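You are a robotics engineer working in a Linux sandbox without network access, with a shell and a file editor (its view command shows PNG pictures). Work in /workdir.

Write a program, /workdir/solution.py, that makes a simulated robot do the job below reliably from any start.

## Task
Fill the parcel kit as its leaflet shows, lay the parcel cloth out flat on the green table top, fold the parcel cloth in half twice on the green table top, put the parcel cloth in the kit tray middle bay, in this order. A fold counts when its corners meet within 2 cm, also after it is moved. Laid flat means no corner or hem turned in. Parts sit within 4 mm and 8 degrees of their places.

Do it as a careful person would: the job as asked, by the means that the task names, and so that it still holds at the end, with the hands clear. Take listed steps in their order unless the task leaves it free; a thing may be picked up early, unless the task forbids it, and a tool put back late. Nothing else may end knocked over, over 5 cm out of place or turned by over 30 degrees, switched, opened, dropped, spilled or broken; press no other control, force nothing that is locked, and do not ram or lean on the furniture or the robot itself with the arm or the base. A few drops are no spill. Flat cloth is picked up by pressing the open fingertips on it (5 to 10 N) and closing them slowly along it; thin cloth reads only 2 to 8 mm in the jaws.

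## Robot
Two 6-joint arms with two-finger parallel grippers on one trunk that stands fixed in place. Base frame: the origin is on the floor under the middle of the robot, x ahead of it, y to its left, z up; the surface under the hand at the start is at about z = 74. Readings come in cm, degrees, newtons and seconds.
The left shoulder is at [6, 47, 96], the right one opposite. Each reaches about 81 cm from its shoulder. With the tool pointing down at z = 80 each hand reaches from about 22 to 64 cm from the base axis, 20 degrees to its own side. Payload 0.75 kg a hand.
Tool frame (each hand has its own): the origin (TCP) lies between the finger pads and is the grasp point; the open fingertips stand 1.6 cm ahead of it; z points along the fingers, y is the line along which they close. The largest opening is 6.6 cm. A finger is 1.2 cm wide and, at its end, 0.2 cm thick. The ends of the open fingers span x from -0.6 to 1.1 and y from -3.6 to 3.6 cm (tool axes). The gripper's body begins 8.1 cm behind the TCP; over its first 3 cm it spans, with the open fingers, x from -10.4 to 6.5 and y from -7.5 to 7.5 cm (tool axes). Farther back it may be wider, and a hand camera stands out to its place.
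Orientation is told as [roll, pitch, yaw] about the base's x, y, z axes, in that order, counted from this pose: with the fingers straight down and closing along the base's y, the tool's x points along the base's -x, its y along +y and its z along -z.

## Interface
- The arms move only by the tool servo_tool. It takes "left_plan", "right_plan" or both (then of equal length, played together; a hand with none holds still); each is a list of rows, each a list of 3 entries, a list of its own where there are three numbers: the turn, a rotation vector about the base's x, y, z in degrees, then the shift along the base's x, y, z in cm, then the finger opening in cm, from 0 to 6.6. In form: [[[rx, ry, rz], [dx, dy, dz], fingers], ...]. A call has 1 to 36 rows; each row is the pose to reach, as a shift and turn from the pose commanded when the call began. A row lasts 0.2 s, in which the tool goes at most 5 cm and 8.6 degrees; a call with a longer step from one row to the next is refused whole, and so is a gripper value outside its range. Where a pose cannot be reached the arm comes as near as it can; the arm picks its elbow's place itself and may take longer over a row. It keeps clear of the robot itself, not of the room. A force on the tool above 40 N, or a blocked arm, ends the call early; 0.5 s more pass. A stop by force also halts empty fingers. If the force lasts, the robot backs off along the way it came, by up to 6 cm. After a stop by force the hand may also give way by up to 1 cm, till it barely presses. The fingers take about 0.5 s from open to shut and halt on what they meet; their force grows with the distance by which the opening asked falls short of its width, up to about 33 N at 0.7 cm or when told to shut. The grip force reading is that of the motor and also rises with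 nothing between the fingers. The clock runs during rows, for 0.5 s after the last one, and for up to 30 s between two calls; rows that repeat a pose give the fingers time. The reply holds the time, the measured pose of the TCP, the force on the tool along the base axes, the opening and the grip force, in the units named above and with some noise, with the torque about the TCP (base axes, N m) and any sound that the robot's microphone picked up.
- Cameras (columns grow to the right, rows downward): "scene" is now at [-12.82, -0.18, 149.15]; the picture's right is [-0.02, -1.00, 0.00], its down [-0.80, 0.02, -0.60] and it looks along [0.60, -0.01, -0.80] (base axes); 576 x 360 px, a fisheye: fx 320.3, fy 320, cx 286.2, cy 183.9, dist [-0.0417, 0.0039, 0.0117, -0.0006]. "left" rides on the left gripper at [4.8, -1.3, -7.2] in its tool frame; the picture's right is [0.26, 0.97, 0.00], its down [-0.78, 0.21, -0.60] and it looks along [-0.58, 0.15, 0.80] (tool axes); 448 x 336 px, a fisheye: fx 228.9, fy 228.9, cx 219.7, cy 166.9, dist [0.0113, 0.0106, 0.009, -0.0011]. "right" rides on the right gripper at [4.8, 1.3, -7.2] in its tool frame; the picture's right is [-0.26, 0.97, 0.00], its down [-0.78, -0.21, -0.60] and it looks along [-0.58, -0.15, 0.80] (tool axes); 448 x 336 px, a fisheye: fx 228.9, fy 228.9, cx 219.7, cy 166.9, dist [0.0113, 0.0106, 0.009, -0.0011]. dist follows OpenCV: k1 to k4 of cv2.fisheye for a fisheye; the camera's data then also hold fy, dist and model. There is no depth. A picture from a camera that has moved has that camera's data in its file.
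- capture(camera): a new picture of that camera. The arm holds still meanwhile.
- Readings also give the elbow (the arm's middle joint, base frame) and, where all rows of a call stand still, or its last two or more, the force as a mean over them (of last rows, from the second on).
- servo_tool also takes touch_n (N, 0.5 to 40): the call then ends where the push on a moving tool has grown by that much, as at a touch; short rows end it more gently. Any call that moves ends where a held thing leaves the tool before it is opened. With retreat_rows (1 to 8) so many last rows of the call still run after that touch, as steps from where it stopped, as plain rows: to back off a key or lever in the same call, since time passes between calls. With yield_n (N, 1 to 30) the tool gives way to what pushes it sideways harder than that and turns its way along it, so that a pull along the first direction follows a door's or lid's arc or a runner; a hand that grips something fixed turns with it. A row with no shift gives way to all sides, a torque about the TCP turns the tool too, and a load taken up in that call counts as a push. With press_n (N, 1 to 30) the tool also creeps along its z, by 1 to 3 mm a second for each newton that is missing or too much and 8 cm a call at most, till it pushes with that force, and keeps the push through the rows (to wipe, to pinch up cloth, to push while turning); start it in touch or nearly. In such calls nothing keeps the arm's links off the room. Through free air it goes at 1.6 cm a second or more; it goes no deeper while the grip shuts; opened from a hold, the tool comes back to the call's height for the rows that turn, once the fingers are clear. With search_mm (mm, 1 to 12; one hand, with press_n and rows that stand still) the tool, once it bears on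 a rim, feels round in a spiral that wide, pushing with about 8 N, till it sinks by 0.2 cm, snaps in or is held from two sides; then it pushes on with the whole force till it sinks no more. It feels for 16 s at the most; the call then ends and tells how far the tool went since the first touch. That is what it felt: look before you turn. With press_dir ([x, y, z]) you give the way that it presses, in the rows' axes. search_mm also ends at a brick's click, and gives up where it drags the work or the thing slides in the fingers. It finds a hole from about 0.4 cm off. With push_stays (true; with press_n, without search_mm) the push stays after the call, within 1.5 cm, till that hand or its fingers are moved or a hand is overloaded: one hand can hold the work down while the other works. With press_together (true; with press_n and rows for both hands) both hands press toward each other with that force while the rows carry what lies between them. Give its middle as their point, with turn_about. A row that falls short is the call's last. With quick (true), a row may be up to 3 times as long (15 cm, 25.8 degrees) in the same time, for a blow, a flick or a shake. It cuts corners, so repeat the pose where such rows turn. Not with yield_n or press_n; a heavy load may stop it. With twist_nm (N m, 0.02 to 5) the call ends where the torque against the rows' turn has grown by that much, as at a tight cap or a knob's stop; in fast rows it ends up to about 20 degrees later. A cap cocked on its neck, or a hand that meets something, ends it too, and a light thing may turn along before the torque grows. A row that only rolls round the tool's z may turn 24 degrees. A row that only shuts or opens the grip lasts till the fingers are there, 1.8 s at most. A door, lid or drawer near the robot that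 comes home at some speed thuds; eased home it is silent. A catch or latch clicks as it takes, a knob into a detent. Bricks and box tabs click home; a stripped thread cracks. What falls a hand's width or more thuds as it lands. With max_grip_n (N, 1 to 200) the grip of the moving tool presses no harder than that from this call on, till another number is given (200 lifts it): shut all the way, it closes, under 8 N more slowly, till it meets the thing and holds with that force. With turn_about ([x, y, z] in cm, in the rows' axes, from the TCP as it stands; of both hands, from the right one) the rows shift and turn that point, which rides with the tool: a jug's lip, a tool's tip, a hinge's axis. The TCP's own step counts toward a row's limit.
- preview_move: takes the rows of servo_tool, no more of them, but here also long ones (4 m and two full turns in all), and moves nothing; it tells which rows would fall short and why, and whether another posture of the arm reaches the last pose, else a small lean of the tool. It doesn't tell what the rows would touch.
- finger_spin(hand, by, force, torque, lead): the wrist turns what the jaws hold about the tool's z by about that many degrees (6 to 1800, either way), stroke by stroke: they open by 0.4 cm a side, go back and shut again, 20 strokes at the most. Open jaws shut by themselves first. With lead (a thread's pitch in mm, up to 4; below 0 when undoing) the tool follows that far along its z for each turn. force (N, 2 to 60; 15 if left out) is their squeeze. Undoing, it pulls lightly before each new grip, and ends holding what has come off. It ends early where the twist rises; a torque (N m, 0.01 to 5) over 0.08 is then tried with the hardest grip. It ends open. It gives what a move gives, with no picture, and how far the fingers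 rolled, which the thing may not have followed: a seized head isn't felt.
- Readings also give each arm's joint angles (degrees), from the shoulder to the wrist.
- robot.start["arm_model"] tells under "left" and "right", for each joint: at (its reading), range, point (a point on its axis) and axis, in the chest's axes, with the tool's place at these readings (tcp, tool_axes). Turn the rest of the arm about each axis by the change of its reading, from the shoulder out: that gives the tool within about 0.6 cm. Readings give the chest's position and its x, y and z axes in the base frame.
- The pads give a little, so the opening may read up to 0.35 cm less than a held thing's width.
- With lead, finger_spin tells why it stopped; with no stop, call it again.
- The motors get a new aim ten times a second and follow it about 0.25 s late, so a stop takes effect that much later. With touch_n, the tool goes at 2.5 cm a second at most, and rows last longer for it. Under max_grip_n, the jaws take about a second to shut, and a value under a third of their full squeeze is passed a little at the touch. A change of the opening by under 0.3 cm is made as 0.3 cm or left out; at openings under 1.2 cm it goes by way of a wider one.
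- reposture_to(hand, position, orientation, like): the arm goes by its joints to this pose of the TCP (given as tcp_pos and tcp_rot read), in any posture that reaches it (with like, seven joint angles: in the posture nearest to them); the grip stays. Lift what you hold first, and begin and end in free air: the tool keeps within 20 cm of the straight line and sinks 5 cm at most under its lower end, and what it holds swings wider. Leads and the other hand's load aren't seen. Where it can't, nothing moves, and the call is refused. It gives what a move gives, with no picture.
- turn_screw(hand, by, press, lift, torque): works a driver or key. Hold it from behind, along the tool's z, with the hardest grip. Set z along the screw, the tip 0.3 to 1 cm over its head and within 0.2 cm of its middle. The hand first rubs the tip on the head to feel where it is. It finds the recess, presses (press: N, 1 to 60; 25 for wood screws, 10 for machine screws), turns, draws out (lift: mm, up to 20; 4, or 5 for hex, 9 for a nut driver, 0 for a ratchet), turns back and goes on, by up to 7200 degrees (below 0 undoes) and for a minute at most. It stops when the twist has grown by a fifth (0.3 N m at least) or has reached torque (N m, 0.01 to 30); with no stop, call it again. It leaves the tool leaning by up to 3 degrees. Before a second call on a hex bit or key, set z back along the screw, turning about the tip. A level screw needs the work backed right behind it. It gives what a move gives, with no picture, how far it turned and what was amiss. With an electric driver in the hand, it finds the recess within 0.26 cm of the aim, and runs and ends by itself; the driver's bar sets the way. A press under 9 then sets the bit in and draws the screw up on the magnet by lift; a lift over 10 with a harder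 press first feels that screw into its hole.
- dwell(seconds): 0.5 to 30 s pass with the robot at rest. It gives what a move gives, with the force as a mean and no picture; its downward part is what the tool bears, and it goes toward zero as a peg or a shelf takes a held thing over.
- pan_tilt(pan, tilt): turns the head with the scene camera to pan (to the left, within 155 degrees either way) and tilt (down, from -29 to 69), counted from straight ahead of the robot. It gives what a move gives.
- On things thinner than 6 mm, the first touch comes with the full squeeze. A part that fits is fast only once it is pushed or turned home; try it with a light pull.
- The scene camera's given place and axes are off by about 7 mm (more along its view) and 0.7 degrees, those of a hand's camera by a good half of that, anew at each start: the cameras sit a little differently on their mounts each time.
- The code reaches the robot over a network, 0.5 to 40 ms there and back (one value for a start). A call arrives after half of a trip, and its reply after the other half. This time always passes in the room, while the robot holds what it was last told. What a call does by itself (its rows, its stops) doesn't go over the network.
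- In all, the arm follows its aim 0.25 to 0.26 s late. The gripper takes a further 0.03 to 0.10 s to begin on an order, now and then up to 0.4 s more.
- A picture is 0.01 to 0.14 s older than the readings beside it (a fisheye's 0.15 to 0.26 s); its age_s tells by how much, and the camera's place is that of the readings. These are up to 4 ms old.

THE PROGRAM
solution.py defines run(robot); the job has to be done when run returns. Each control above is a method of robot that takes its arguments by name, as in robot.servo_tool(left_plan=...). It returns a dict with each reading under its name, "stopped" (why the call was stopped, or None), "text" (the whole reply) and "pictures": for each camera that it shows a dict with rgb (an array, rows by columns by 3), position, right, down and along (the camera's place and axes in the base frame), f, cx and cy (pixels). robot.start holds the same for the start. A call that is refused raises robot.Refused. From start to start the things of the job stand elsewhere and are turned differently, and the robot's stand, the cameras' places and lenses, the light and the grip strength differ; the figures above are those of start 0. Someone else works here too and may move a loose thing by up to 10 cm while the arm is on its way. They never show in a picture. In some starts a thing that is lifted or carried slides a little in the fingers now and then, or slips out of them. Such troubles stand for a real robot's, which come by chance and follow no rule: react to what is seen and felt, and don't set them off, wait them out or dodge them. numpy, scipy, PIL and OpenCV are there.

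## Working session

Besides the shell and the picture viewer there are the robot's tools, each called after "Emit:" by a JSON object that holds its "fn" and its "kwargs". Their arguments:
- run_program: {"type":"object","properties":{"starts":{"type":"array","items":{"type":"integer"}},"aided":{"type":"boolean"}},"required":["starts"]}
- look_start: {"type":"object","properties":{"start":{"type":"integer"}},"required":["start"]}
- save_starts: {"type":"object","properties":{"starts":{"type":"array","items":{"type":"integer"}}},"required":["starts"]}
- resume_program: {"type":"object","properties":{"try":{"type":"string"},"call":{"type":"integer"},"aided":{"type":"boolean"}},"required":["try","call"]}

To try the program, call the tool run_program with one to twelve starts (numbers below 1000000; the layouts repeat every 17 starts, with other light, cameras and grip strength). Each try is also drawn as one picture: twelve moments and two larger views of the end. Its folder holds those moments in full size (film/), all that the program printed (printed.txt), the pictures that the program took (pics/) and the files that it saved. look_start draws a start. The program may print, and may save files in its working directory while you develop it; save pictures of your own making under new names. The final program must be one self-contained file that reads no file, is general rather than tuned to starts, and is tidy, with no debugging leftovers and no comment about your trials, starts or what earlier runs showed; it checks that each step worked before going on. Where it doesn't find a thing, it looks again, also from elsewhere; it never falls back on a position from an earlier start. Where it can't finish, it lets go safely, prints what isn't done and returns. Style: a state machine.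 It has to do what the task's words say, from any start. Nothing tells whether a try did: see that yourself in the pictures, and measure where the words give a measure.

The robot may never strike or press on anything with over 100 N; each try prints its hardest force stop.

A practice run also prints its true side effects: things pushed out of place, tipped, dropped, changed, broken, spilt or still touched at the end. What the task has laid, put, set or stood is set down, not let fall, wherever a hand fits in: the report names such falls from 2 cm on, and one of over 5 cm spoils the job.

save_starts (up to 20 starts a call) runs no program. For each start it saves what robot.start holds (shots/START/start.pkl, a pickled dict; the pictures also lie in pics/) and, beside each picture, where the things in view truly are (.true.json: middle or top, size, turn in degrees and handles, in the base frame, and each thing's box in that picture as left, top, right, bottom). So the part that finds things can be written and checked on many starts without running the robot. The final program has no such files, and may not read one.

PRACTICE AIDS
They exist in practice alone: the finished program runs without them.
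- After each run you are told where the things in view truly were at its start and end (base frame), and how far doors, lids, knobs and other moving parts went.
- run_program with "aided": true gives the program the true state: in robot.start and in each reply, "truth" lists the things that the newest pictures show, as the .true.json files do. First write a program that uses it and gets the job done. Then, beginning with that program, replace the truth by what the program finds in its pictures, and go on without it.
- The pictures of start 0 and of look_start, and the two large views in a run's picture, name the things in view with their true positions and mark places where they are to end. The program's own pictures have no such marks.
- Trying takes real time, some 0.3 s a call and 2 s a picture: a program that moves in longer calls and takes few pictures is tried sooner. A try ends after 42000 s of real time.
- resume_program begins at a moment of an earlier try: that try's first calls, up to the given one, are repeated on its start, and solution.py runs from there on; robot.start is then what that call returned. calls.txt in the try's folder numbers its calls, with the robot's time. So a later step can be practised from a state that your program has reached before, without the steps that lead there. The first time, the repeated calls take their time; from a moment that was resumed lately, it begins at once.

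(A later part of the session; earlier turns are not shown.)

```bash
cd /workdir; cat src/h_cloth.py
```

```text
# ---------------------------------------------------------------- laying out, folding and stowing the cloth

class Cloth:
    """Spreads the cloth by its corners, folds it twice, and lays it in the tray.

    It is folded from far to near, then from right to left, so its four corners end at the near left.
    """

    SIZES = ((SHORT, LONG), (LONG, SHORT / 2), (LONG / 2, SHORT / 2 + 1))
    CURES = ("wipe", "turn over", "wipe", "wipe")
    DUTIES = ("the cloth is not laid flat", "its first fold is not made", "its second fold is not made",
              "it is not in the middle bay")

    def __init__(self, rig, finder):
        self.rig, self.finder = rig, finder
        self.hands = Hands(rig, finder.cloth)
        self.outline = self.expected = self.tail = self.hem = self.pinched = self.closed = self.doubted = None
        self.spans, self.remedies, self.areas = [], [], []
        self.rounds = self.cures = self.lacking = self.folds = self.slides = self.stage = 0
        self.face, self.diagonal, self.slanted = 1, 1, False

    @property
    def board(self):
        """Where the leaflet begins, behind the place for the cloth."""
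        return apply(self.finder.leaflet.T, [[0, -LEAFLET.WIDTH / 2, 0], [0, 8, 0]])[:, 0].min()

    @property
    def wall(self):
        """Where the tray begins, to the right of the place for the cloth."""
        return apply(self.finder.tray.T, TRAY.pieces()[0])[:, 1].max()

    @property
    def place(self):
        """Where the middle of the flat cloth is to lie."""
        front = self.finder.front
        near = np.clip(front + 0.45 * (self.board - front - SHORT), front + 0.4, max(23, front + 3))
        return on_table((near + SHORT / 2, max(9.3, self.wall + 26)))

    @property
    def margins(self):
        """How long, short, bowed and blunt the flat cloth may seem; once it is turned over, its hems stand up a little."""
        leeway, late = np.clip((len(self.remedies) - np.array((4, 14))) / 8, 0, 1)
        over, bow, blunt = (1.3, 1.2, 1.0) if self.face > 0 else (1.8, 1.8, 1.7)
        return over, 1.3 + 0.7 * leeway, bow + 0.4 * leeway, blunt + 0.6 * late

    # ------------------------------------------------------------ looking

    def picture(self, arm=None):
        view = self.rig.picture(arm)
        for thing in (self.finder.leaflet, self.finder.tray):
            for piece in thing.shape.pieces():
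                view.hide(apply(thing.T, piece), 2)
        dbg.view(self, view)  # DBG
        return view

    def seen(self, *views):
        return Outline(views, self.finder.front, right=min(-48, self.finder.tray.T[1, 3] - 14))

    def expect(self, middle, one, other):
        """Notes a rectangle as the place where the cloth should now be."""
        shares = mesh(*[np.linspace(-0.54, 0.54, 7)] * 2)
        points = (middle + shares[np.abs(shares).max(1) > 0.5] @ (one, other))[:, :2]
        self.expected = np.maximum(points, (self.finder.front + 0.8, -np.inf))

    def look(self):
        """Looks at the cloth from both sides, and again wherever its border was hidden."""
        rig, finder = self.rig, self.finder
        points, self.expected = self.expected, None
        for arm in rig.arms:
            arm.grip = OPEN
        if points is None:
            rig.park(*rig.arms)
            finder.overview()
            points = self.seen(self.picture()).rim[::10]
        middle, views = points.mean(0), []
        wanted = {arm: points[np.sign(arm.shoulder[1]) * (points - middle)[:, 1] > -3] for arm in rig.arms}
        for distance in (36, 30, 38):
            goals = {arm: rig.viewpoint(arm, on_table((own.min(0) + own.max(0)) / 2), distance,
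                                        pitches=(-15, -30, -45, 0), points=on_table(own)) for arm, own in wanted.items()}
            goals = {arm: T for arm, T in goals.items() if T is not None}
            crowded = len(goals) == 2 and apart(*(arm.balls(T, OPEN) for arm, T in goals.items())) < 4
            for group in [{arm: T} for arm, T in goals.items()] if crowded else [goals]:
                rig.go_all(({rig.other(arm): rig.other(arm).park for arm in group} if crowded else {}) | group)
                views += [self.picture(arm) for arm in group]
            views.append(self.picture())
            self.outline = self.seen(*views)
            hidden = self.outline.rim[~self.outline.sure]
            if len(hidden) < 12:
                break
            hidden = hidden[norm(hidden - hidden[len(hidden) // 2]) < 15]
            wanted = {min(rig.arms, key=lambda arm: norm(arm.shoulder[:2] - hidden.mean(0))): hidden}
        finder.cloth.shape, finder.cloth.T = Heap(self.outline.chart, self.outline.mask), np.eye(4)
        dbg.outline(self, views[-1:] + views[:-1])  # DBG

    def approach(self, grabs, poses):
        """Brings the hands over their pinches, makes sure that the cloth still lies as it did, and gives their views.

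        A raised hem may make it seem moved; that is taken to be so if the look after such a doubt found it in place.
        """
        self.hands.hover(grabs, poses)
        views = {arm: self.picture(arm) for arm in grabs}
        points, depths = on_table(self.outline.chart.xy[self.outline.mask], 0.15), self.outline.depths()[self.outline.mask]
        gone = Outline.STEP ** 2 * max((view.sees(points) & (depths > 0.3 + 0.055 * norm(points - view.eye))
                                        & (sample(view.covered(), view.pixel(points)) < 0.2)).sum() for view in views.values())
        log('gone', gone)  # DBG
        doubted, self.doubted = self.doubted, None
        if gone > 10 and (doubted is None or norm(doubted - self.outline.middle) > 1.5):
            self.doubted = self.outline.middle
            raise Retry("the cloth has been moved")
        return views

    def locate(self, ear, reach, views):
        """Moves an ear's tip to where the first view that shows them has its outermost edges meet, if that is within reach."""
        for view in views:
            try:
                now = Outline([view], self.finder.front, ear.tip)
            except Retry:
                continue
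            rim = (on_table(now.rim) - ear.tip) @ ear.axes.T
            near = rim[now.sure & (norm(rim - rim[rim.sum(1).argmin()]) < 4.5)]
            if len(near) > 20 and np.ptp(near, axis=0).min() > 1.5:
                tip = np.percentile(near, 10, axis=0)
                log('locate', view.arm and view.arm.name, ear.tip[:2], tip, len(near), norm(near - tip).min(), (ear.tip + tip @ ear.axes)[:2])  # DBG
                if norm(tip) < reach and norm(near - tip).min() < 1.8:
                    ear.tip = ear.tip + tip @ ear.axes
                    return tip @ ear.axes
        log('locate: not found', ear.tip[:2])  # DBG
        return np.zeros(3)

    def inspect(self):
        """Tells the step that the cloth is ready for."""
        self.look()
        margins = (self.margins, (2.4, 3.5, 2.5), (2.6, 3.5, 2.5))
        fault = self.outline.fault(self.SIZES[self.folds], *margins[self.folds])
        fault = dbg.verdict(self, fault)  # DBG
        if not fault:
            self.stage = self.folds + 1
            return ("fold" if self.slanted else "slant", "fold over", "stow")[self.folds]
        print(f"the cloth is not {'folded well' if self.folds else 'flat'} yet: {fault}")
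        self.folds = self.slides = self.stage = 0
        self.slanted = False
        self.remedies.append(self.remedy())
        return self.remedies[-1]

    def remedy(self):
        """The next step towards a flat cloth: it is pulled, or wiped, for as long as that gains something.

        What stays turned in is wiped out; where that fails it lies underneath, and the cloth is turned over.
        """
        self.areas.append(self.outline.area / LONG / SHORT)
        if not self.remedies:
            return "draw out"
        last, flaps = self.remedies[-1], self.flaps()
        row = len(list(itertools.takewhile(lambda step: step == last, self.remedies[::-1])))
        pulls, lacked, self.lacking = row * (last == "pull"), self.lacking, sum(flap.missing for flap in flaps)
        log('flaps', [(f.tip[:2], f.missing) for f in flaps])  # DBG
        if flaps and (last == "turn over" or last == "wipe" and row < 4 and self.lacking < lacked - 0.5):
            return "wipe"
        cure, unwiped = self.CURES[self.cures % len(self.CURES)], last == "wipe" and row == 1 and self.lacking > 1.3
        if flaps and (pulls >= (2 if self.cures else 4) or cure == "turn over" and unwiped):
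            self.cures += 1
            return cure
        area = self.areas[-1]
        gaining = pulls < 4 or area > max(self.areas[-4:-2], default=0) + 0.02
        log('frame', self.outline.frame(), area)  # DBG
        return "pull" if pulls < 7 and (area > 0.88 or gaining and area > 0.45 and self.outline.frame()[0] < 10) else "spread"

    # ------------------------------------------------------------ spreading

    def draw_out(self):
        """Drags the heap's near lobes apart and towards the robot, which bares the corners that lie in them."""
        hands, points = self.hands, self.outline.chart.xy[self.outline.mask]
        for kind, near, aside in itertools.product((Grab, Touch), (max(29, self.finder.front + 9), 34), (0, -4)):
            ends = on_table((near, max(5 + aside, self.wall + 24))) + np.outer((1, -1), 17 * Y)
            grabs = {}
            for arm, outward, end in zip(self.rig.arms, (150, -127), ends):
                reach = points @ turn(2, outward)[:2, 0]
                start = on_table(points[reach > reach.max() - 3].mean(0))
                way = start + np.array([(0, 0, 0), (0.15, 0.35, 0), (0.35, 0.7, 0), (0.65, 0.92, 0), (1, 1, 0)]) * (end - start)
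                grabs[arm] = kind.skid(way, heading(way - arm.shoulder) + 90, 1.8, 30)
            plan = hands.plan(grabs)
            log('draw way', [g.point[:2] for g in grabs.values()], ends[:, :2].tolist(), 0)  # DBG
            if plan:
                self.approach(grabs, plan[0])
                hands.drag(plan, 7)
                self.expect(ends.mean(0) + 11 * X, 28 * X, 38 * Y)
                return "inspect"
        return "spread"

    def taut(self, diagonal, indices, scores, middle, axes, inset):
        """The ways of two fingertips that stand so far inside opposite corners, and draw them to their places."""
        outline, starts, ends = self.outline, [], []
        for k in (diagonal, diagonal + 2):
            signs, corner = np.array(((-1, -1), (1, -1), (1, 1), (-1, 1))[k]), outline.rim[indices[k]]
            back = inset + 1.2 * (scores[k] < 0.2)
            starts.append(outline.foothold(indices[k] + (-1) ** k * int(back / outline.STEP), inset))
            back = np.sqrt(max(norm(starts[-1][:2] - corner) ** 2 - inset ** 2, inset ** 2))
            ends.append(middle + signs * (np.array((LONG, SHORT)) * 0.518 - (back, inset)) @ axes)
        shares, (first, last) = np.linspace(0, 1, 4), ((a - b) / 2 for a, b in (starts, ends))
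        halves = (turn(2, shares * wrap(heading(last) - heading(first))) @ unit(first)
                  * np.linspace(norm(first), norm(last), 4)[:, None])
        middles = np.linspace(np.mean(starts, 0), np.mean(ends, 0), 4)
        return sorted((middles + halves, middles - halves), key=lambda way: -way[:, 1].sum())

    def tauten(self, diagonal):
        """Presses the fingertips on two opposite corners and draws them apart; tells whether the hands could.

        That is along the given diagonal, or else along the shorter one.
        """
        hands, (_, indices, scores) = self.hands, self.outline.frame()
        tips = on_table(self.outline.rim[indices])
        yaw = heading((-1, 1, 1, -1) @ tips)
        axes = turn(2, yaw + np.clip(wrap(90 - yaw, 180), -40, 40)).T[:2]
        diagonal = norm(tips[:2] - tips[2:]).argmin() if diagonal is None else diagonal
        for inset, aside in itertools.product((1.6, 2.6, 3.6), (0, -2.5, 2.5)):
            ways = dict(zip(self.rig.arms, self.taut(diagonal, indices, scores, self.place + aside * Y, axes, inset)))
            grabs = {arm: Touch.skid(way, np.full(4, heading(way.mean(0) - arm.shoulder) + 90), 0, 15)
                     for arm, way in ways.items()}
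            plan = hands.plan(grabs)
            log('pull way', diagonal, inset, aside, [way[[0, -1], :2].tolist() for way in ways.values()], 0, plan and [list(plan[k].values()) for k in (0, -1)])  # DBG
            if plan:
                self.approach(grabs, plan[0])
                hands.drag(plan, 6)
                dbg.status('pulled')  # DBG
                self.tail, self.diagonal, self.slanted = None, diagonal, diagonal == 0
                self.expect(self.place + aside * Y, LONG * axes[0], SHORT * axes[1])
                return True
        return False

    def pull(self):
        """Draws the diagonals taut by turns."""
        if self.tauten(1 - self.diagonal if self.remedies[-2] in ("draw out", "pull") else None):
            return "inspect"
        self.remedies.append("spread")
        return "spread"

    def slant(self):
        """Draws the flat cloth's first diagonal taut once more: that slants it by as much as the second fold takes back."""
        self.tauten(0)
        self.slanted = True
        return "inspect"

    def flaps(self):
        """What is turned in of a nearly flat cloth: parts of the hem by which it was turned over, or else its blunt corners."""
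        outline, size, quad = self.outline, self.SIZES[0], self.outline.quad()
        if outline.fault(size, 2.2, 3 if self.hem is None else 5.5, 3.2):
            return []
        flaps = []
        if self.hem is not None:
            a, b = quad[np.argsort(quad @ self.hem)[:2]]
            along = unit(b - a)
            outward = unit(self.hem - (self.hem @ along) * along)
            for foot in a + np.outer((0.08, 0.92, 0.5), b - a):
                rim = on_table(outline.rim) - foot
                flaps.append(Flap(foot + SHORT * outward, -outward, SHORT - (rim @ outward)[abs(rim @ along) < 1].max(initial=0)))
        corners = map(Flap, quad, bisectors(quad), outline.chamfers(quad))
        return ([flap for flap in flaps if 1.6 < flap.missing < 7]
                or list(itertools.compress(corners, outline.bluntness(quad, size) > self.margins[3])))

    def wipe(self):
        """Wipes outward over what lies turned in on the top side, stroke by stroke from behind its tip."""
        hands, quad = self.hands, self.outline.quad()
        for count, (tip, inward, missing) in enumerate(self.flaps()):
            depths = np.linspace(2.6 * missing + 1.5, 5.5, max(1, int(0.74 * missing + 0.7)))
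            for off, arm in itertools.product((0, 20, -20, 40, -40), sorted(self.rig.arms, key=lambda arm: norm(arm.shoulder - tip))):
                along = turn(2, off) @ inward
                shoves = [Shove(Ear(tip + depth * inward + PLY * Z, along, np.cross(along, Z)), (-OPEN, 0), OPEN, -0.27)
                          for depth in depths]
< truncated lines 269-405 >
...ig.arms):
            grab = self.corner_grab(corner)
            lead = unit(on_table((36, 3)) - middle)
            end = on_table((36, 3), 1) + 9 * lead
            grab.stops = [grab.point + 6 * Z, *([on_table((33, 3 - 8 * arm.sign), 44)] * shake), end + 6 * Z, end]
            grab.spins = np.zeros(len(grab.stops))
            options.append((hands.ease(arm, grab) / 3 - 3 * unit(corner.point - middle) @ lead - corner.score, arm, grab))
        for _, arm, grab in sorted(options, key=lambda entry: entry[0])[:6]:
            plan = hands.plan({arm: grab})
            if plan:
                log('fetch', arm.name, grab.point, grab.stops[-1])  # DBG
                self.approach({arm: grab}, plan[0])
                hands.take({arm: grab}, plan[0])
                self.finder.cloth.T = self.tail = None
                hands.carry(plan[1:], 2.5)
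                hands.release([arm])
                return "inspect"
        raise Retry("no hand reaches the cloth")

    def put_down(self):
        """After a mishap: lowers what the hands still hold onto the middle of the table, and frees them."""
        rig, hands = self.rig, self.hands
        arms, self.expected = hands.holding, None
        for arm in rig.arms:
            if arm not in arms:
                rig.fingers({arm: max(arm.width, 3.0)})
                rig.rise(arm)
        if len(arms) == 1:
            rig.park(rig.other(arms[0]))
        tips = np.array([apply(arm.tcp, PAD) for arm in arms])
        if arms and (tips[:, 2].max() > TABLE + 4 or tips[:, 1].max() < self.wall):
            middle, height = tips.mean(0), tips[:, 2].max() - TABLE
            offsets = (tips - middle) * (1, 1, 0)
            offsets *= 15 / max(15, norm(offsets[0]))
            lifts = [on_table(middle, 36), on_table((38, 2), 36)] * int(middle[1] < self.wall + 5)
            for x, y in ((29, 6), (33, 9), (27, 0), (36, 3)):
                way = np.array((lifts or [on_table((42, y), min(height, 36))])
                               + [on_table((x + 7, y), min(height, 36) / 2 + 1), on_table((x, y), 1)])
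                plan = hands.onward({arm: way + offset for arm, offset in zip(arms, offsets)})
                if plan:
                    hands.carry(plan)
                    break
            self.tail = None
        if arms:
            hands.release(arms)

    # ------------------------------------------------------------ folding

    def crease_grabs(self, ends, way, lift):
        """The grabs that lift the cloth by the crease between its ends, and take the crease's middle along a way."""
        ends = ends + np.outer((0.3, -0.35) if self.face > 0 else (0, 0.15), np.cross(unit(ends[0] - ends[1]), Z))
        across, grabs = unit(ends[0] - ends[1]), {}
        swivel, half = wrap(90 - heading(across)), norm(ends[0] - ends[1]) / 2 - 2.6
        for arm, sense in zip(self.rig.arms, (1, -1)):
            grab = grabs[arm] = Grab(ends.mean(0) + sense * half * across, heading(across) + 90, 4.5)
            middle = ends.mean(0) + lift * Z
            grab.stops = np.vstack([middle + sense * half * across, (middle + way[0]) / 2 + sense * half * turn(2, swivel / 2) @ across,
                                    way + sense * half * Y])
            grab.spins, grab.force = swivel * np.r_[0, 0.5, np.ones(len(way))], 6.5
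        return grabs

    def fold(self):
        """Pinches the cloth at both ends of the crease, lifts it so that it hangs double, and lays it down trailing."""
        hands, quad, hang = self.hands, self.outline.quad(), SHORT / 2 - 2.2
        middles = (quad + np.roll(quad, -1, 0)) / 2
        ends = max((middles[::2], middles[1::2]), key=lambda ends: norm(ends[0] - ends[1]))
        for x, y in itertools.product((0, 1.5, -1.5), (13.5, 11.5)):
            tips = on_table((max(29.5, self.finder.front + 6.5) + x, y))
            grabs = self.crease_grabs(ends[np.argsort(-ends[:, 1])], grazing(tips, hang, tips[0] - 20.5), hang + 5.5)
            plan = hands.plan(grabs)
            log('fold way', ends[:, :2].round(1).tolist(), tips[:2], 0)  # DBG
            if plan:
                break
        else:
            print("the hands do not reach the crease")
            self.remedies.append("pull" if self.remedies[-2:] != ["pull"] * 2 else "spread")
            return self.remedies[-1]
        self.approach(grabs, plan[0])
        dbg.status('before fold')  # DBG
        hands.take(grabs, plan[0])
        dbg.quick(self, 'f-taken')  # DBG
        self.finder.cloth.T = self.tail = None
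        hands.carry(plan[1:4], 2.0)
        self.rig.call("dwell", seconds=0.5)
        dbg.quick(self, 'f-hanging')  # DBG
        hands.carry(plan[4:6], 1.5)
        dbg.quick(self, 'f-grazed')  # DBG
        hands.carry(plan[6:], 1.5)
        dbg.quick(self, 'f-landed')  # DBG
        hands.loosen(grabs, 3.0, 0.1 * Z, 2.5 * (X + Z))
        dbg.quick(self, 'f-released')  # DBG
        self.expect(tips + SHORT / 4 * X, SHORT / 2 * X, LONG * Y)
        self.folds = 1
        return "inspect"

    def fold_over(self):
        """Lifts the strip's right end with both hands, draws its left end near, and turns the one over onto the other."""
        rig, hands, quad = self.rig, self.hands, self.outline.quad()
        start, end = (row[np.argsort(row[:, 0])] for row in np.split(quad[np.argsort(quad[:, 1])], 2))
        along = unit(end[1] - start[1])
        across = np.cross(along, Z)
        ears = {rig.left: Ear(start[0], along, across), rig.right: Ear(start[1], along, -across)}
        grabs = {rig.left: Shove(ears[rig.left], (-0.6, 2.2), 4.4, 2 * PLY, (0.29, OPEN)),
                 rig.right: Shove(ears[rig.right], (-0.6, 1.4), 4.4, 2 * PLY)}
        arc = np.array([(-22.5, 22), (-18.5, 19), (-9, 13), (-3, 5.5), (0, 1.5)]) @ (along, Z)
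        for y in max(5, self.wall + 24.5) + np.array([0, 1.5, -1.5]):
            move = (y - start[0, 1] - 3.8) * along
            way = np.vstack([3 * along + 6 * Z, move + arc])
            for grab in grabs.values():
                grab.stops, grab.spins = grab.point + grab.draw + way, np.zeros(len(way))
            plan = hands.plan(grabs)
            log('fold over way', start[:, :2].round(1).tolist(), y, 0, plan and list(plan[0].values()))  # DBG
            if plan:
                break
        else:
            print("the hands do not reach the end of the folded cloth")
            self.folds = 0
            return "spread"
        views = self.approach(grabs, plan[0])
        poses = {arm: shifted(T, self.locate(ears[arm], 2.5, [views[arm]])) for arm, T in plan[0].items()}
        dbg.quick(self, 'before')  # DBG
        hands.take(grabs, poses)
        dbg.quick(self, 'taken', rig.left)  # DBG
        self.finder.cloth.T = None
        pads = {arm: on_table(apply(arm.tcp, PAD)) for arm in grabs}
        tail = Ear(start[0] + move + 6 * along, -along, across)
        length = np.clip((pads[rig.left] - ears[rig.left].tip) @ along, 3.2, 3.9)

        def onto_tail(stops):
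            shift = tail.tip - ears[rig.left].tip - 0.1 * across - (2 * length + 0.3) * along
            return hands.onward({arm: pad + shift + stops for arm, pad in pads.items()})

        hands.carry(hands.onward({arm: pad + way[:2] for arm, pad in pads.items()}) or plan[1:3], 2.2)
        self.locate(tail, 7, (self.picture(arm) for arm in (None, rig.left)))
        dbg.quick(self, 'drawn', None, tail.tip); log('ear', length, pads[rig.left] - ears[rig.left].tip)  # DBG
        hands.carry(onto_tail(arc[1:-1] + 0.3 * along) or plan[3:-1], 2.2)
        self.locate(tail, 4, [self.picture(rig.left)])
        dbg.quick(self, 'aim', None, tail.tip)  # DBG
        hands.carry(onto_tail(np.outer((3, 1.5), Z)) or plan[-1:], 1.0)
        self.expect(tail.tip - LONG / 4 * along + SHORT / 4 * across, LONG / 2 * along, SHORT / 2 * across)
        self.folds, self.closed = 2, -along
        hands.loosen(grabs, 2.4, 1.2 * along, along + 3 * Z)
        dbg.quick(self, 'folded', rig.left)  # DBG
        rig.slide(rig.right, shifted(rig.right.tcp, 4 * Z - 14 * Y))
        hands.wipe(rig.left, [Shove(Ear(tail.tip + 4 * PLY * Z, -along, across), (-0.35, margin), OPEN, -0.23)
                              for margin in (norm(start[1] - start[0]) - 1.9, 1.9)])
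        dbg.quick(self, 'wiped')  # DBG
        return "inspect"

    # ------------------------------------------------------------ stowing

    def packet(self):
        """The packet's corners, the middle of its closed edge, and the direction in which that edge faces."""
        quad = self.outline.quad()
        middles = (quad + np.roll(quad, -1, 0)) / 2
        k = (unit(middles - quad.mean(0)) @ self.closed).argmax()
        self.closed = unit(middles[k] - middles[k - 2])
        return quad, middles[k], self.closed

    def bay(self):
        """The middle of the tray on the table, and the direction along its bays towards the robot."""
        T = self.finder.tray.T
        return on_table(pos(T)), -np.sign(T[0, 0]) * T[:3, 0]

    def lane(self, quad, goal, swivel):
        """The places of the packet's middle, and its turns, on a smooth way to the goal between tray and leaflet."""
        tray, leaflet, middle = self.finder.tray, self.finder.leaflet, quad.mean(0)
        rim = np.vstack(np.linspace(quad, np.roll(quad, 1, 0), 9)) - middle
        gate = (apply(tray.T, TRAY.half) + apply(leaflet.T, -LEAFLET.WIDTH / 2 * Y)) / 2
        marks = np.array([middle, *[gate, on_table((goal[0], self.wall))] * int(middle[1] > self.wall), goal])
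        arcs = np.r_[0, np.cumsum(norm(np.diff(marks[:, :2], axis=0)))]
        shares = np.linspace(0, 1, 3 + 2 * int(arcs[-1] / 8))
        way = np.array([*(np.interp(shares * arcs[-1], arcs, marks[:, k]) for k in (0, 1)), swivel * shares]).T

        def misfit(inner):
            way[1:-1] = inner.reshape(-1, 3)
            swept, steps = apply(pose(on_table(way, 1), turn(2, way[:, 2])), rim), np.diff(way, axis=0) * (1, 1, 0.2)
            gaps = np.minimum(box_distance(apply(inv(tray.T), swept)[..., :2], TRAY.half[:2]), leaflet.distance(swept))
            return np.r_[0.4 * steps.ravel(), np.diff(steps, axis=0).ravel(), np.maximum(3.5 - gaps, 0).ravel()]

        misfit(least_squares(misfit, way[1:-1].flatten(), max_nfev=30).x)
        gap = 3.5 - misfit(way[1:-1].copy())[6 * len(way) - 9:].max()  # DBG
        dbg.V['gap'] = gap  # DBG
        return on_table(way[::2]), way[::2, 2]

    def slide(self):
        """Slides the packet round the tray to behind its far wall, turning its closed edge towards the middle bay."""
        hands, arm = self.hands, self.rig.right
        (quad, edge, closed), (centre, inward) = self.packet(), self.bay()
        middle, swivel = quad.mean(0), wrap(heading(inward) - heading(closed))
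        goal = centre - (16.4 + norm(edge - middle)) * inward
        way, spins = self.lane(quad, goal, swivel)
        grab = Grab.skid(way + turn(2, spins) @ (2.2 * np.cross(Z, closed)), heading(closed) + 90 + spins, 6.0)
        plan = hands.plan({arm: grab})
        log('slide way', middle[:2], swivel, 'gap', dbg.V['gap'], np.c_[way[:, :2], spins].round(0).tolist(), 0)  # DBG
        if not plan:
            raise Retry("the right hand cannot slide the packet")
        self.approach({arm: grab}, plan[0])
        dbg.quick(self, 'before slide')  # DBG
        hands.drag(plan, 7)
        dbg.quick(self, 'slid')  # DBG
        self.closed, self.slides = inward, self.slides + 1
        self.expect(goal, LONG / 2 * inward, SHORT / 2 * np.cross(Z, inward))
        return "inspect"

    def stow(self):
        """Pinches the packet's closed edge, and tows it over the far wall into the middle bay."""
        rig, hands, finder, arm = self.rig, self.hands, self.finder, self.rig.right
        finder.follow(finder.tray, rig.picture())
        (quad, edge, closed), (centre, inward) = self.packet(), self.bay()
        side, swivel = np.cross(Z, inward), wrap(heading(inward) - heading(closed))
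        beyond, aside = (centre - edge) @ inward, (quad.mean(0) - centre) @ side
        log('packet', beyond, aside, swivel)  # DBG
        if abs(beyond - 17.4) > 2.2 + self.slides / 4 or max(abs(aside), abs(swivel) / 7) > 1 + self.slides / 2:
            return "slide"
        grab = Shove(Ear(edge, -closed, np.cross(Z, closed)), (-0.9, 0), 5.0, 2.8 * PLY)
        grab.rises = ((0.55, 0.8), (0.6, 1.3))
        way = np.array([(-16.4, 9.5), (-12.4, 12.7), (-6.4, 13.5), (-1.4, 11), (2.3, 7.5), (5.4, 4), (7.3, 1.7)]) @ (inward, Z)
        grab.stops = np.vstack([grab.point + grab.draw + 1.5 * inward + 6 * Z, centre + way])
        grab.spins = swivel * np.r_[0, np.ones(len(way))]
        plan = hands.plan({arm: grab})
        log('stow way', edge[:2], 0, plan and [plan[0][arm], plan[-1][arm]])  # DBG
        if not plan:
            raise Retry("the right hand cannot tow the packet into the tray")
        self.approach({arm: grab}, plan[0])
        dbg.quick(self, 's-before')  # DBG
        hands.take({arm: grab}, plan[0])
        dbg.quick(self, 's-taken', arm)  # DBG
        finder.cloth.T = None
        hands.carry(plan[1:], 1.5)
        dbg.quick(self, 's-landed', arm)  # DBG
        hands.loosen([arm], 3.0, 1.2 * inward + 0.3 * Z, 3.5 * Z)
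        dbg.quick(self, 's-opened')  # DBG
        return "square"

    def square(self):
        """Nudges the packet's hems against the bay's far wall."""
        hands, arm, (centre, inward) = self.hands, self.rig.right, self.bay()
        way = np.linspace((-4.6, 3), (-7.5, 3), 3) @ (inward, np.cross(inward, Z))
        grab = Grab.skid(centre + (3 + TRAY.FLOOR + 4 * PLY) * Z + way, np.full(len(way), heading(inward)), 1.5, 15)
        plan = hands.onward({arm: [grab, *grab.stops]})
        log('jog', plan and [p[arm] for p in plan], 'far wall', centre - 12.3 * inward)  # DBG
        if plan:
            self.rig.glide({arm: [shifted(plan[0][arm], 3.5 * Z)]}, 1.5, openings={arm: grab.opening})
            hands.drag(plan, 6)
            dbg.quick(self, 'b-jogged', arm)  # DBG
        return "check"

    def check(self):
        """Looks whether the packet lies in the middle bay."""
        rig, tray = self.rig, self.finder.tray
        floor = apply(tray.T, mesh(np.linspace(-7, 7, 15), np.linspace(-5, 5, 11), [TRAY.FLOOR + 1]))
        walls = apply(tray.T, TRAY.lines[np.abs(TRAY.lines[:, 1]) < 10, :3])
        rig.right.grip = OPEN
        goal = rig.viewpoint(rig.right, pos(tray.T), 28, pitches=(-30, -15, -45, 0), points=walls)
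        if goal is not None:
            rig.go(rig.right, goal)
        view = rig.picture(rig.right)
        filled = (sample(view.share("cloth", "white", "tinted"), view.pixel(floor)) > 0.5)[view.sees(floor)]
        log('check', filled.sum(), len(filled)); dbg.view(self, view, 'check'); dbg.quick(self, 'stowed')  # DBG
        if filled.sum() < 0.4 * len(filled) + 1:
            raise Retry("the packet is not in the middle bay")
        self.stage = len(self.DUTIES)
        return "finish"
```

```bash
cd /workdir; ls runs/034_start224 runs/034_start224/film; ls runs/034_start224/pics | grep png | tail -30 | tr '\n' ' '; tail -60 runs/034_start224/calls.txt | cut -c1-160; ls -la --time-style=full-iso runs/034_start22*/printed.txt runs/034_start23*/printed.txt
```

```text
runs/034_start224:
calls.txt
film
film.png
pics
printed.txt
solution.py

runs/034_start224/film:
00_0s.png
01_51s.png
02_112s.png
03_184s.png
04_298s.png
05_414s.png
06_642s.png
07_730s.png
08_830s.png
09_977s.png
10_1015s.png
11_1076s.png
451_right.png 459_left.png 460_right.png 461_scene.png 463_left.png 464_right.png 472_left.png 473_right.png 474_scene.png 476_left.png 477_right.png 490_left.png 491_right.png 492_scene.png 496_left.png 497_right.png 510_scene.png 512_left.png 531_left.png 533_right.png 534_scene.png 535_scene.png 537_right.png 550_right.png 551_scene.png 553_right.png 554_scene.png 555_scene.png 557_right.png 579_right.png 476 948.5 s servo_tool
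477 950.0 s servo_tool
478 954.1 s servo_tool
479 957.0 s servo_tool
480 960.0 s servo_tool
481 962.2 s servo_tool
482 963.7 s servo_tool
483 965.2 s servo_tool
484 969.4 s servo_tool
485 972.3 s servo_tool
486 977.4 s servo_tool
487 977.4 s capture
488 983.3 s servo_tool
489 983.3 s capture
490 983.5 s capture
491 983.7 s capture
492 988.4 s servo_tool
493 988.4 s capture
494 991.3 s servo_tool
495 992.8 s servo_tool
496 994.4 s servo_tool
497 996.5 s servo_tool
498 998.6 s servo_tool
499 1000.8 s servo_tool
500 1002.9 s servo_tool
501 1005.0 s servo_tool
502 1007.3 s servo_tool
503 1009.4 s servo_tool
504 1012.1 s servo_tool
505 1014.9 s servo_tool
506 1015.0 s capture
507 1015.1 s capture
508 1017.0 s servo_tool
509 1017.0 s capture
510 1017.2 s capture
511 1017.5 s capture
512 1020.7 s servo_tool
513 1020.7 s capture
514 1022.4 s servo_tool
515 1023.9 s servo_tool
516 1025.4 s servo_tool
517 1027.0 s servo_tool
518 1028.5 s servo_tool
519 1030.1 s servo_tool
520 1031.6 s servo_tool
521 1033.1 s servo_tool
522 1041.7 s servo_tool
523 1043.2 s servo_tool
524 1049.5 s servo_tool
525 1051.5 s servo_tool
526 1054.6 s servo_tool
527 1058.4 s servo_tool
528 1060.5 s servo_tool
529 1062.0 s servo_tool
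530 1063.4 s servo_tool
531 1064.7 s servo_tool
532 1067.2 s servo_tool
533 1071.2 s servo_tool
534 1071.2 s capture
535 1075.7 s servo_tool
-rw-r--r-- 1 agent agent 1218 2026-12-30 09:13:22.321208346 +0000 runs/034_start221/printed.txt
-rw-r--r-- 1 agent agent  652 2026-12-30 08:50:52.517268964 +0000 runs/034_start222/printed.txt
-rw-r--r-- 1 agent agent  178 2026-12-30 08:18:15.481356853 +0000 runs/034_start223/printed.txt
-rw-r--r-- 1 agent agent  336 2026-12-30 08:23:43.093342140 +0000 runs/034_start224/printed.txt
-rw-r--r-- 1 agent agent  237 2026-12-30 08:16:51.073360643 +0000 runs/034_start225/printed.txt
-rw-r--r-- 1 agent agent  228 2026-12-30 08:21:02.777349339 +0000 runs/034_start226/printed.txt
-rw-r--r-- 1 agent agent  335 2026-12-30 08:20:40.937350320 +0000 runs/034_start227/printed.txt
-rw-r--r-- 1 agent agent  556 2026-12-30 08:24:43.281339437 +0000 runs/034_start228/printed.txt
-rw-r--r-- 1 agent agent  542 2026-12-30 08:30:51.245322912 +0000 runs/034_start229/printed.txt
-rw-r--r-- 1 agent agent  831 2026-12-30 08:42:01.509292811 +0000 runs/034_start230/printed.txt
-rw-r--r-- 1 agent agent  633 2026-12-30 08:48:38.541274981 +0000 runs/034_start231/printed.txt
-rw-r--r-- 1 agent agent  640 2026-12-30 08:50:58.301268704 +0000 runs/034_start232/printed.txt
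```

```bash
cd /workdir; cat > dev/m1.py <<'EOF'
import sys, glob, os
from PIL import Image, ImageDraw
def sheet(paths, out, cols=4, scale=1.0):
    ims=[Image.open(p).convert('RGB') for p in paths]
    w=int(448*scale); h=int(336*scale)
    S=Image.new('RGB',(cols*w,((len(ims)+cols-1)//cols)*h))
    for i,(im,p) in enumerate(zip(ims,paths)):
        if im.size[0]>448: im=im.crop((64,24,512,360))
        im=im.resize((w,h),Image.LANCZOS)
        ImageDraw.Draw(im).text((3,3),'/'.join([p.split('/')[1][-3:],os.path.basename(p)]),fill=(255,255,0))
        S.paste(im,((i%cols)*w,(i//cols)*h))
    S.save(out)
if __name__=='__main__':
    s=sys.argv[1]; n=int(sys.argv[2])
    ps=sorted(glob.glob(f'runs/034_start{s}/pics/*.png'),key=lambda p:int(os.path.basename(p).split('_')[0]))
    sheet(ps[-n:], f'pics/m1_{s}.png')
EOF
for s in 224 232 221 222 225 226 228 231; do python3 dev/m1.py $s 20; done
```

```text
(no output)
```

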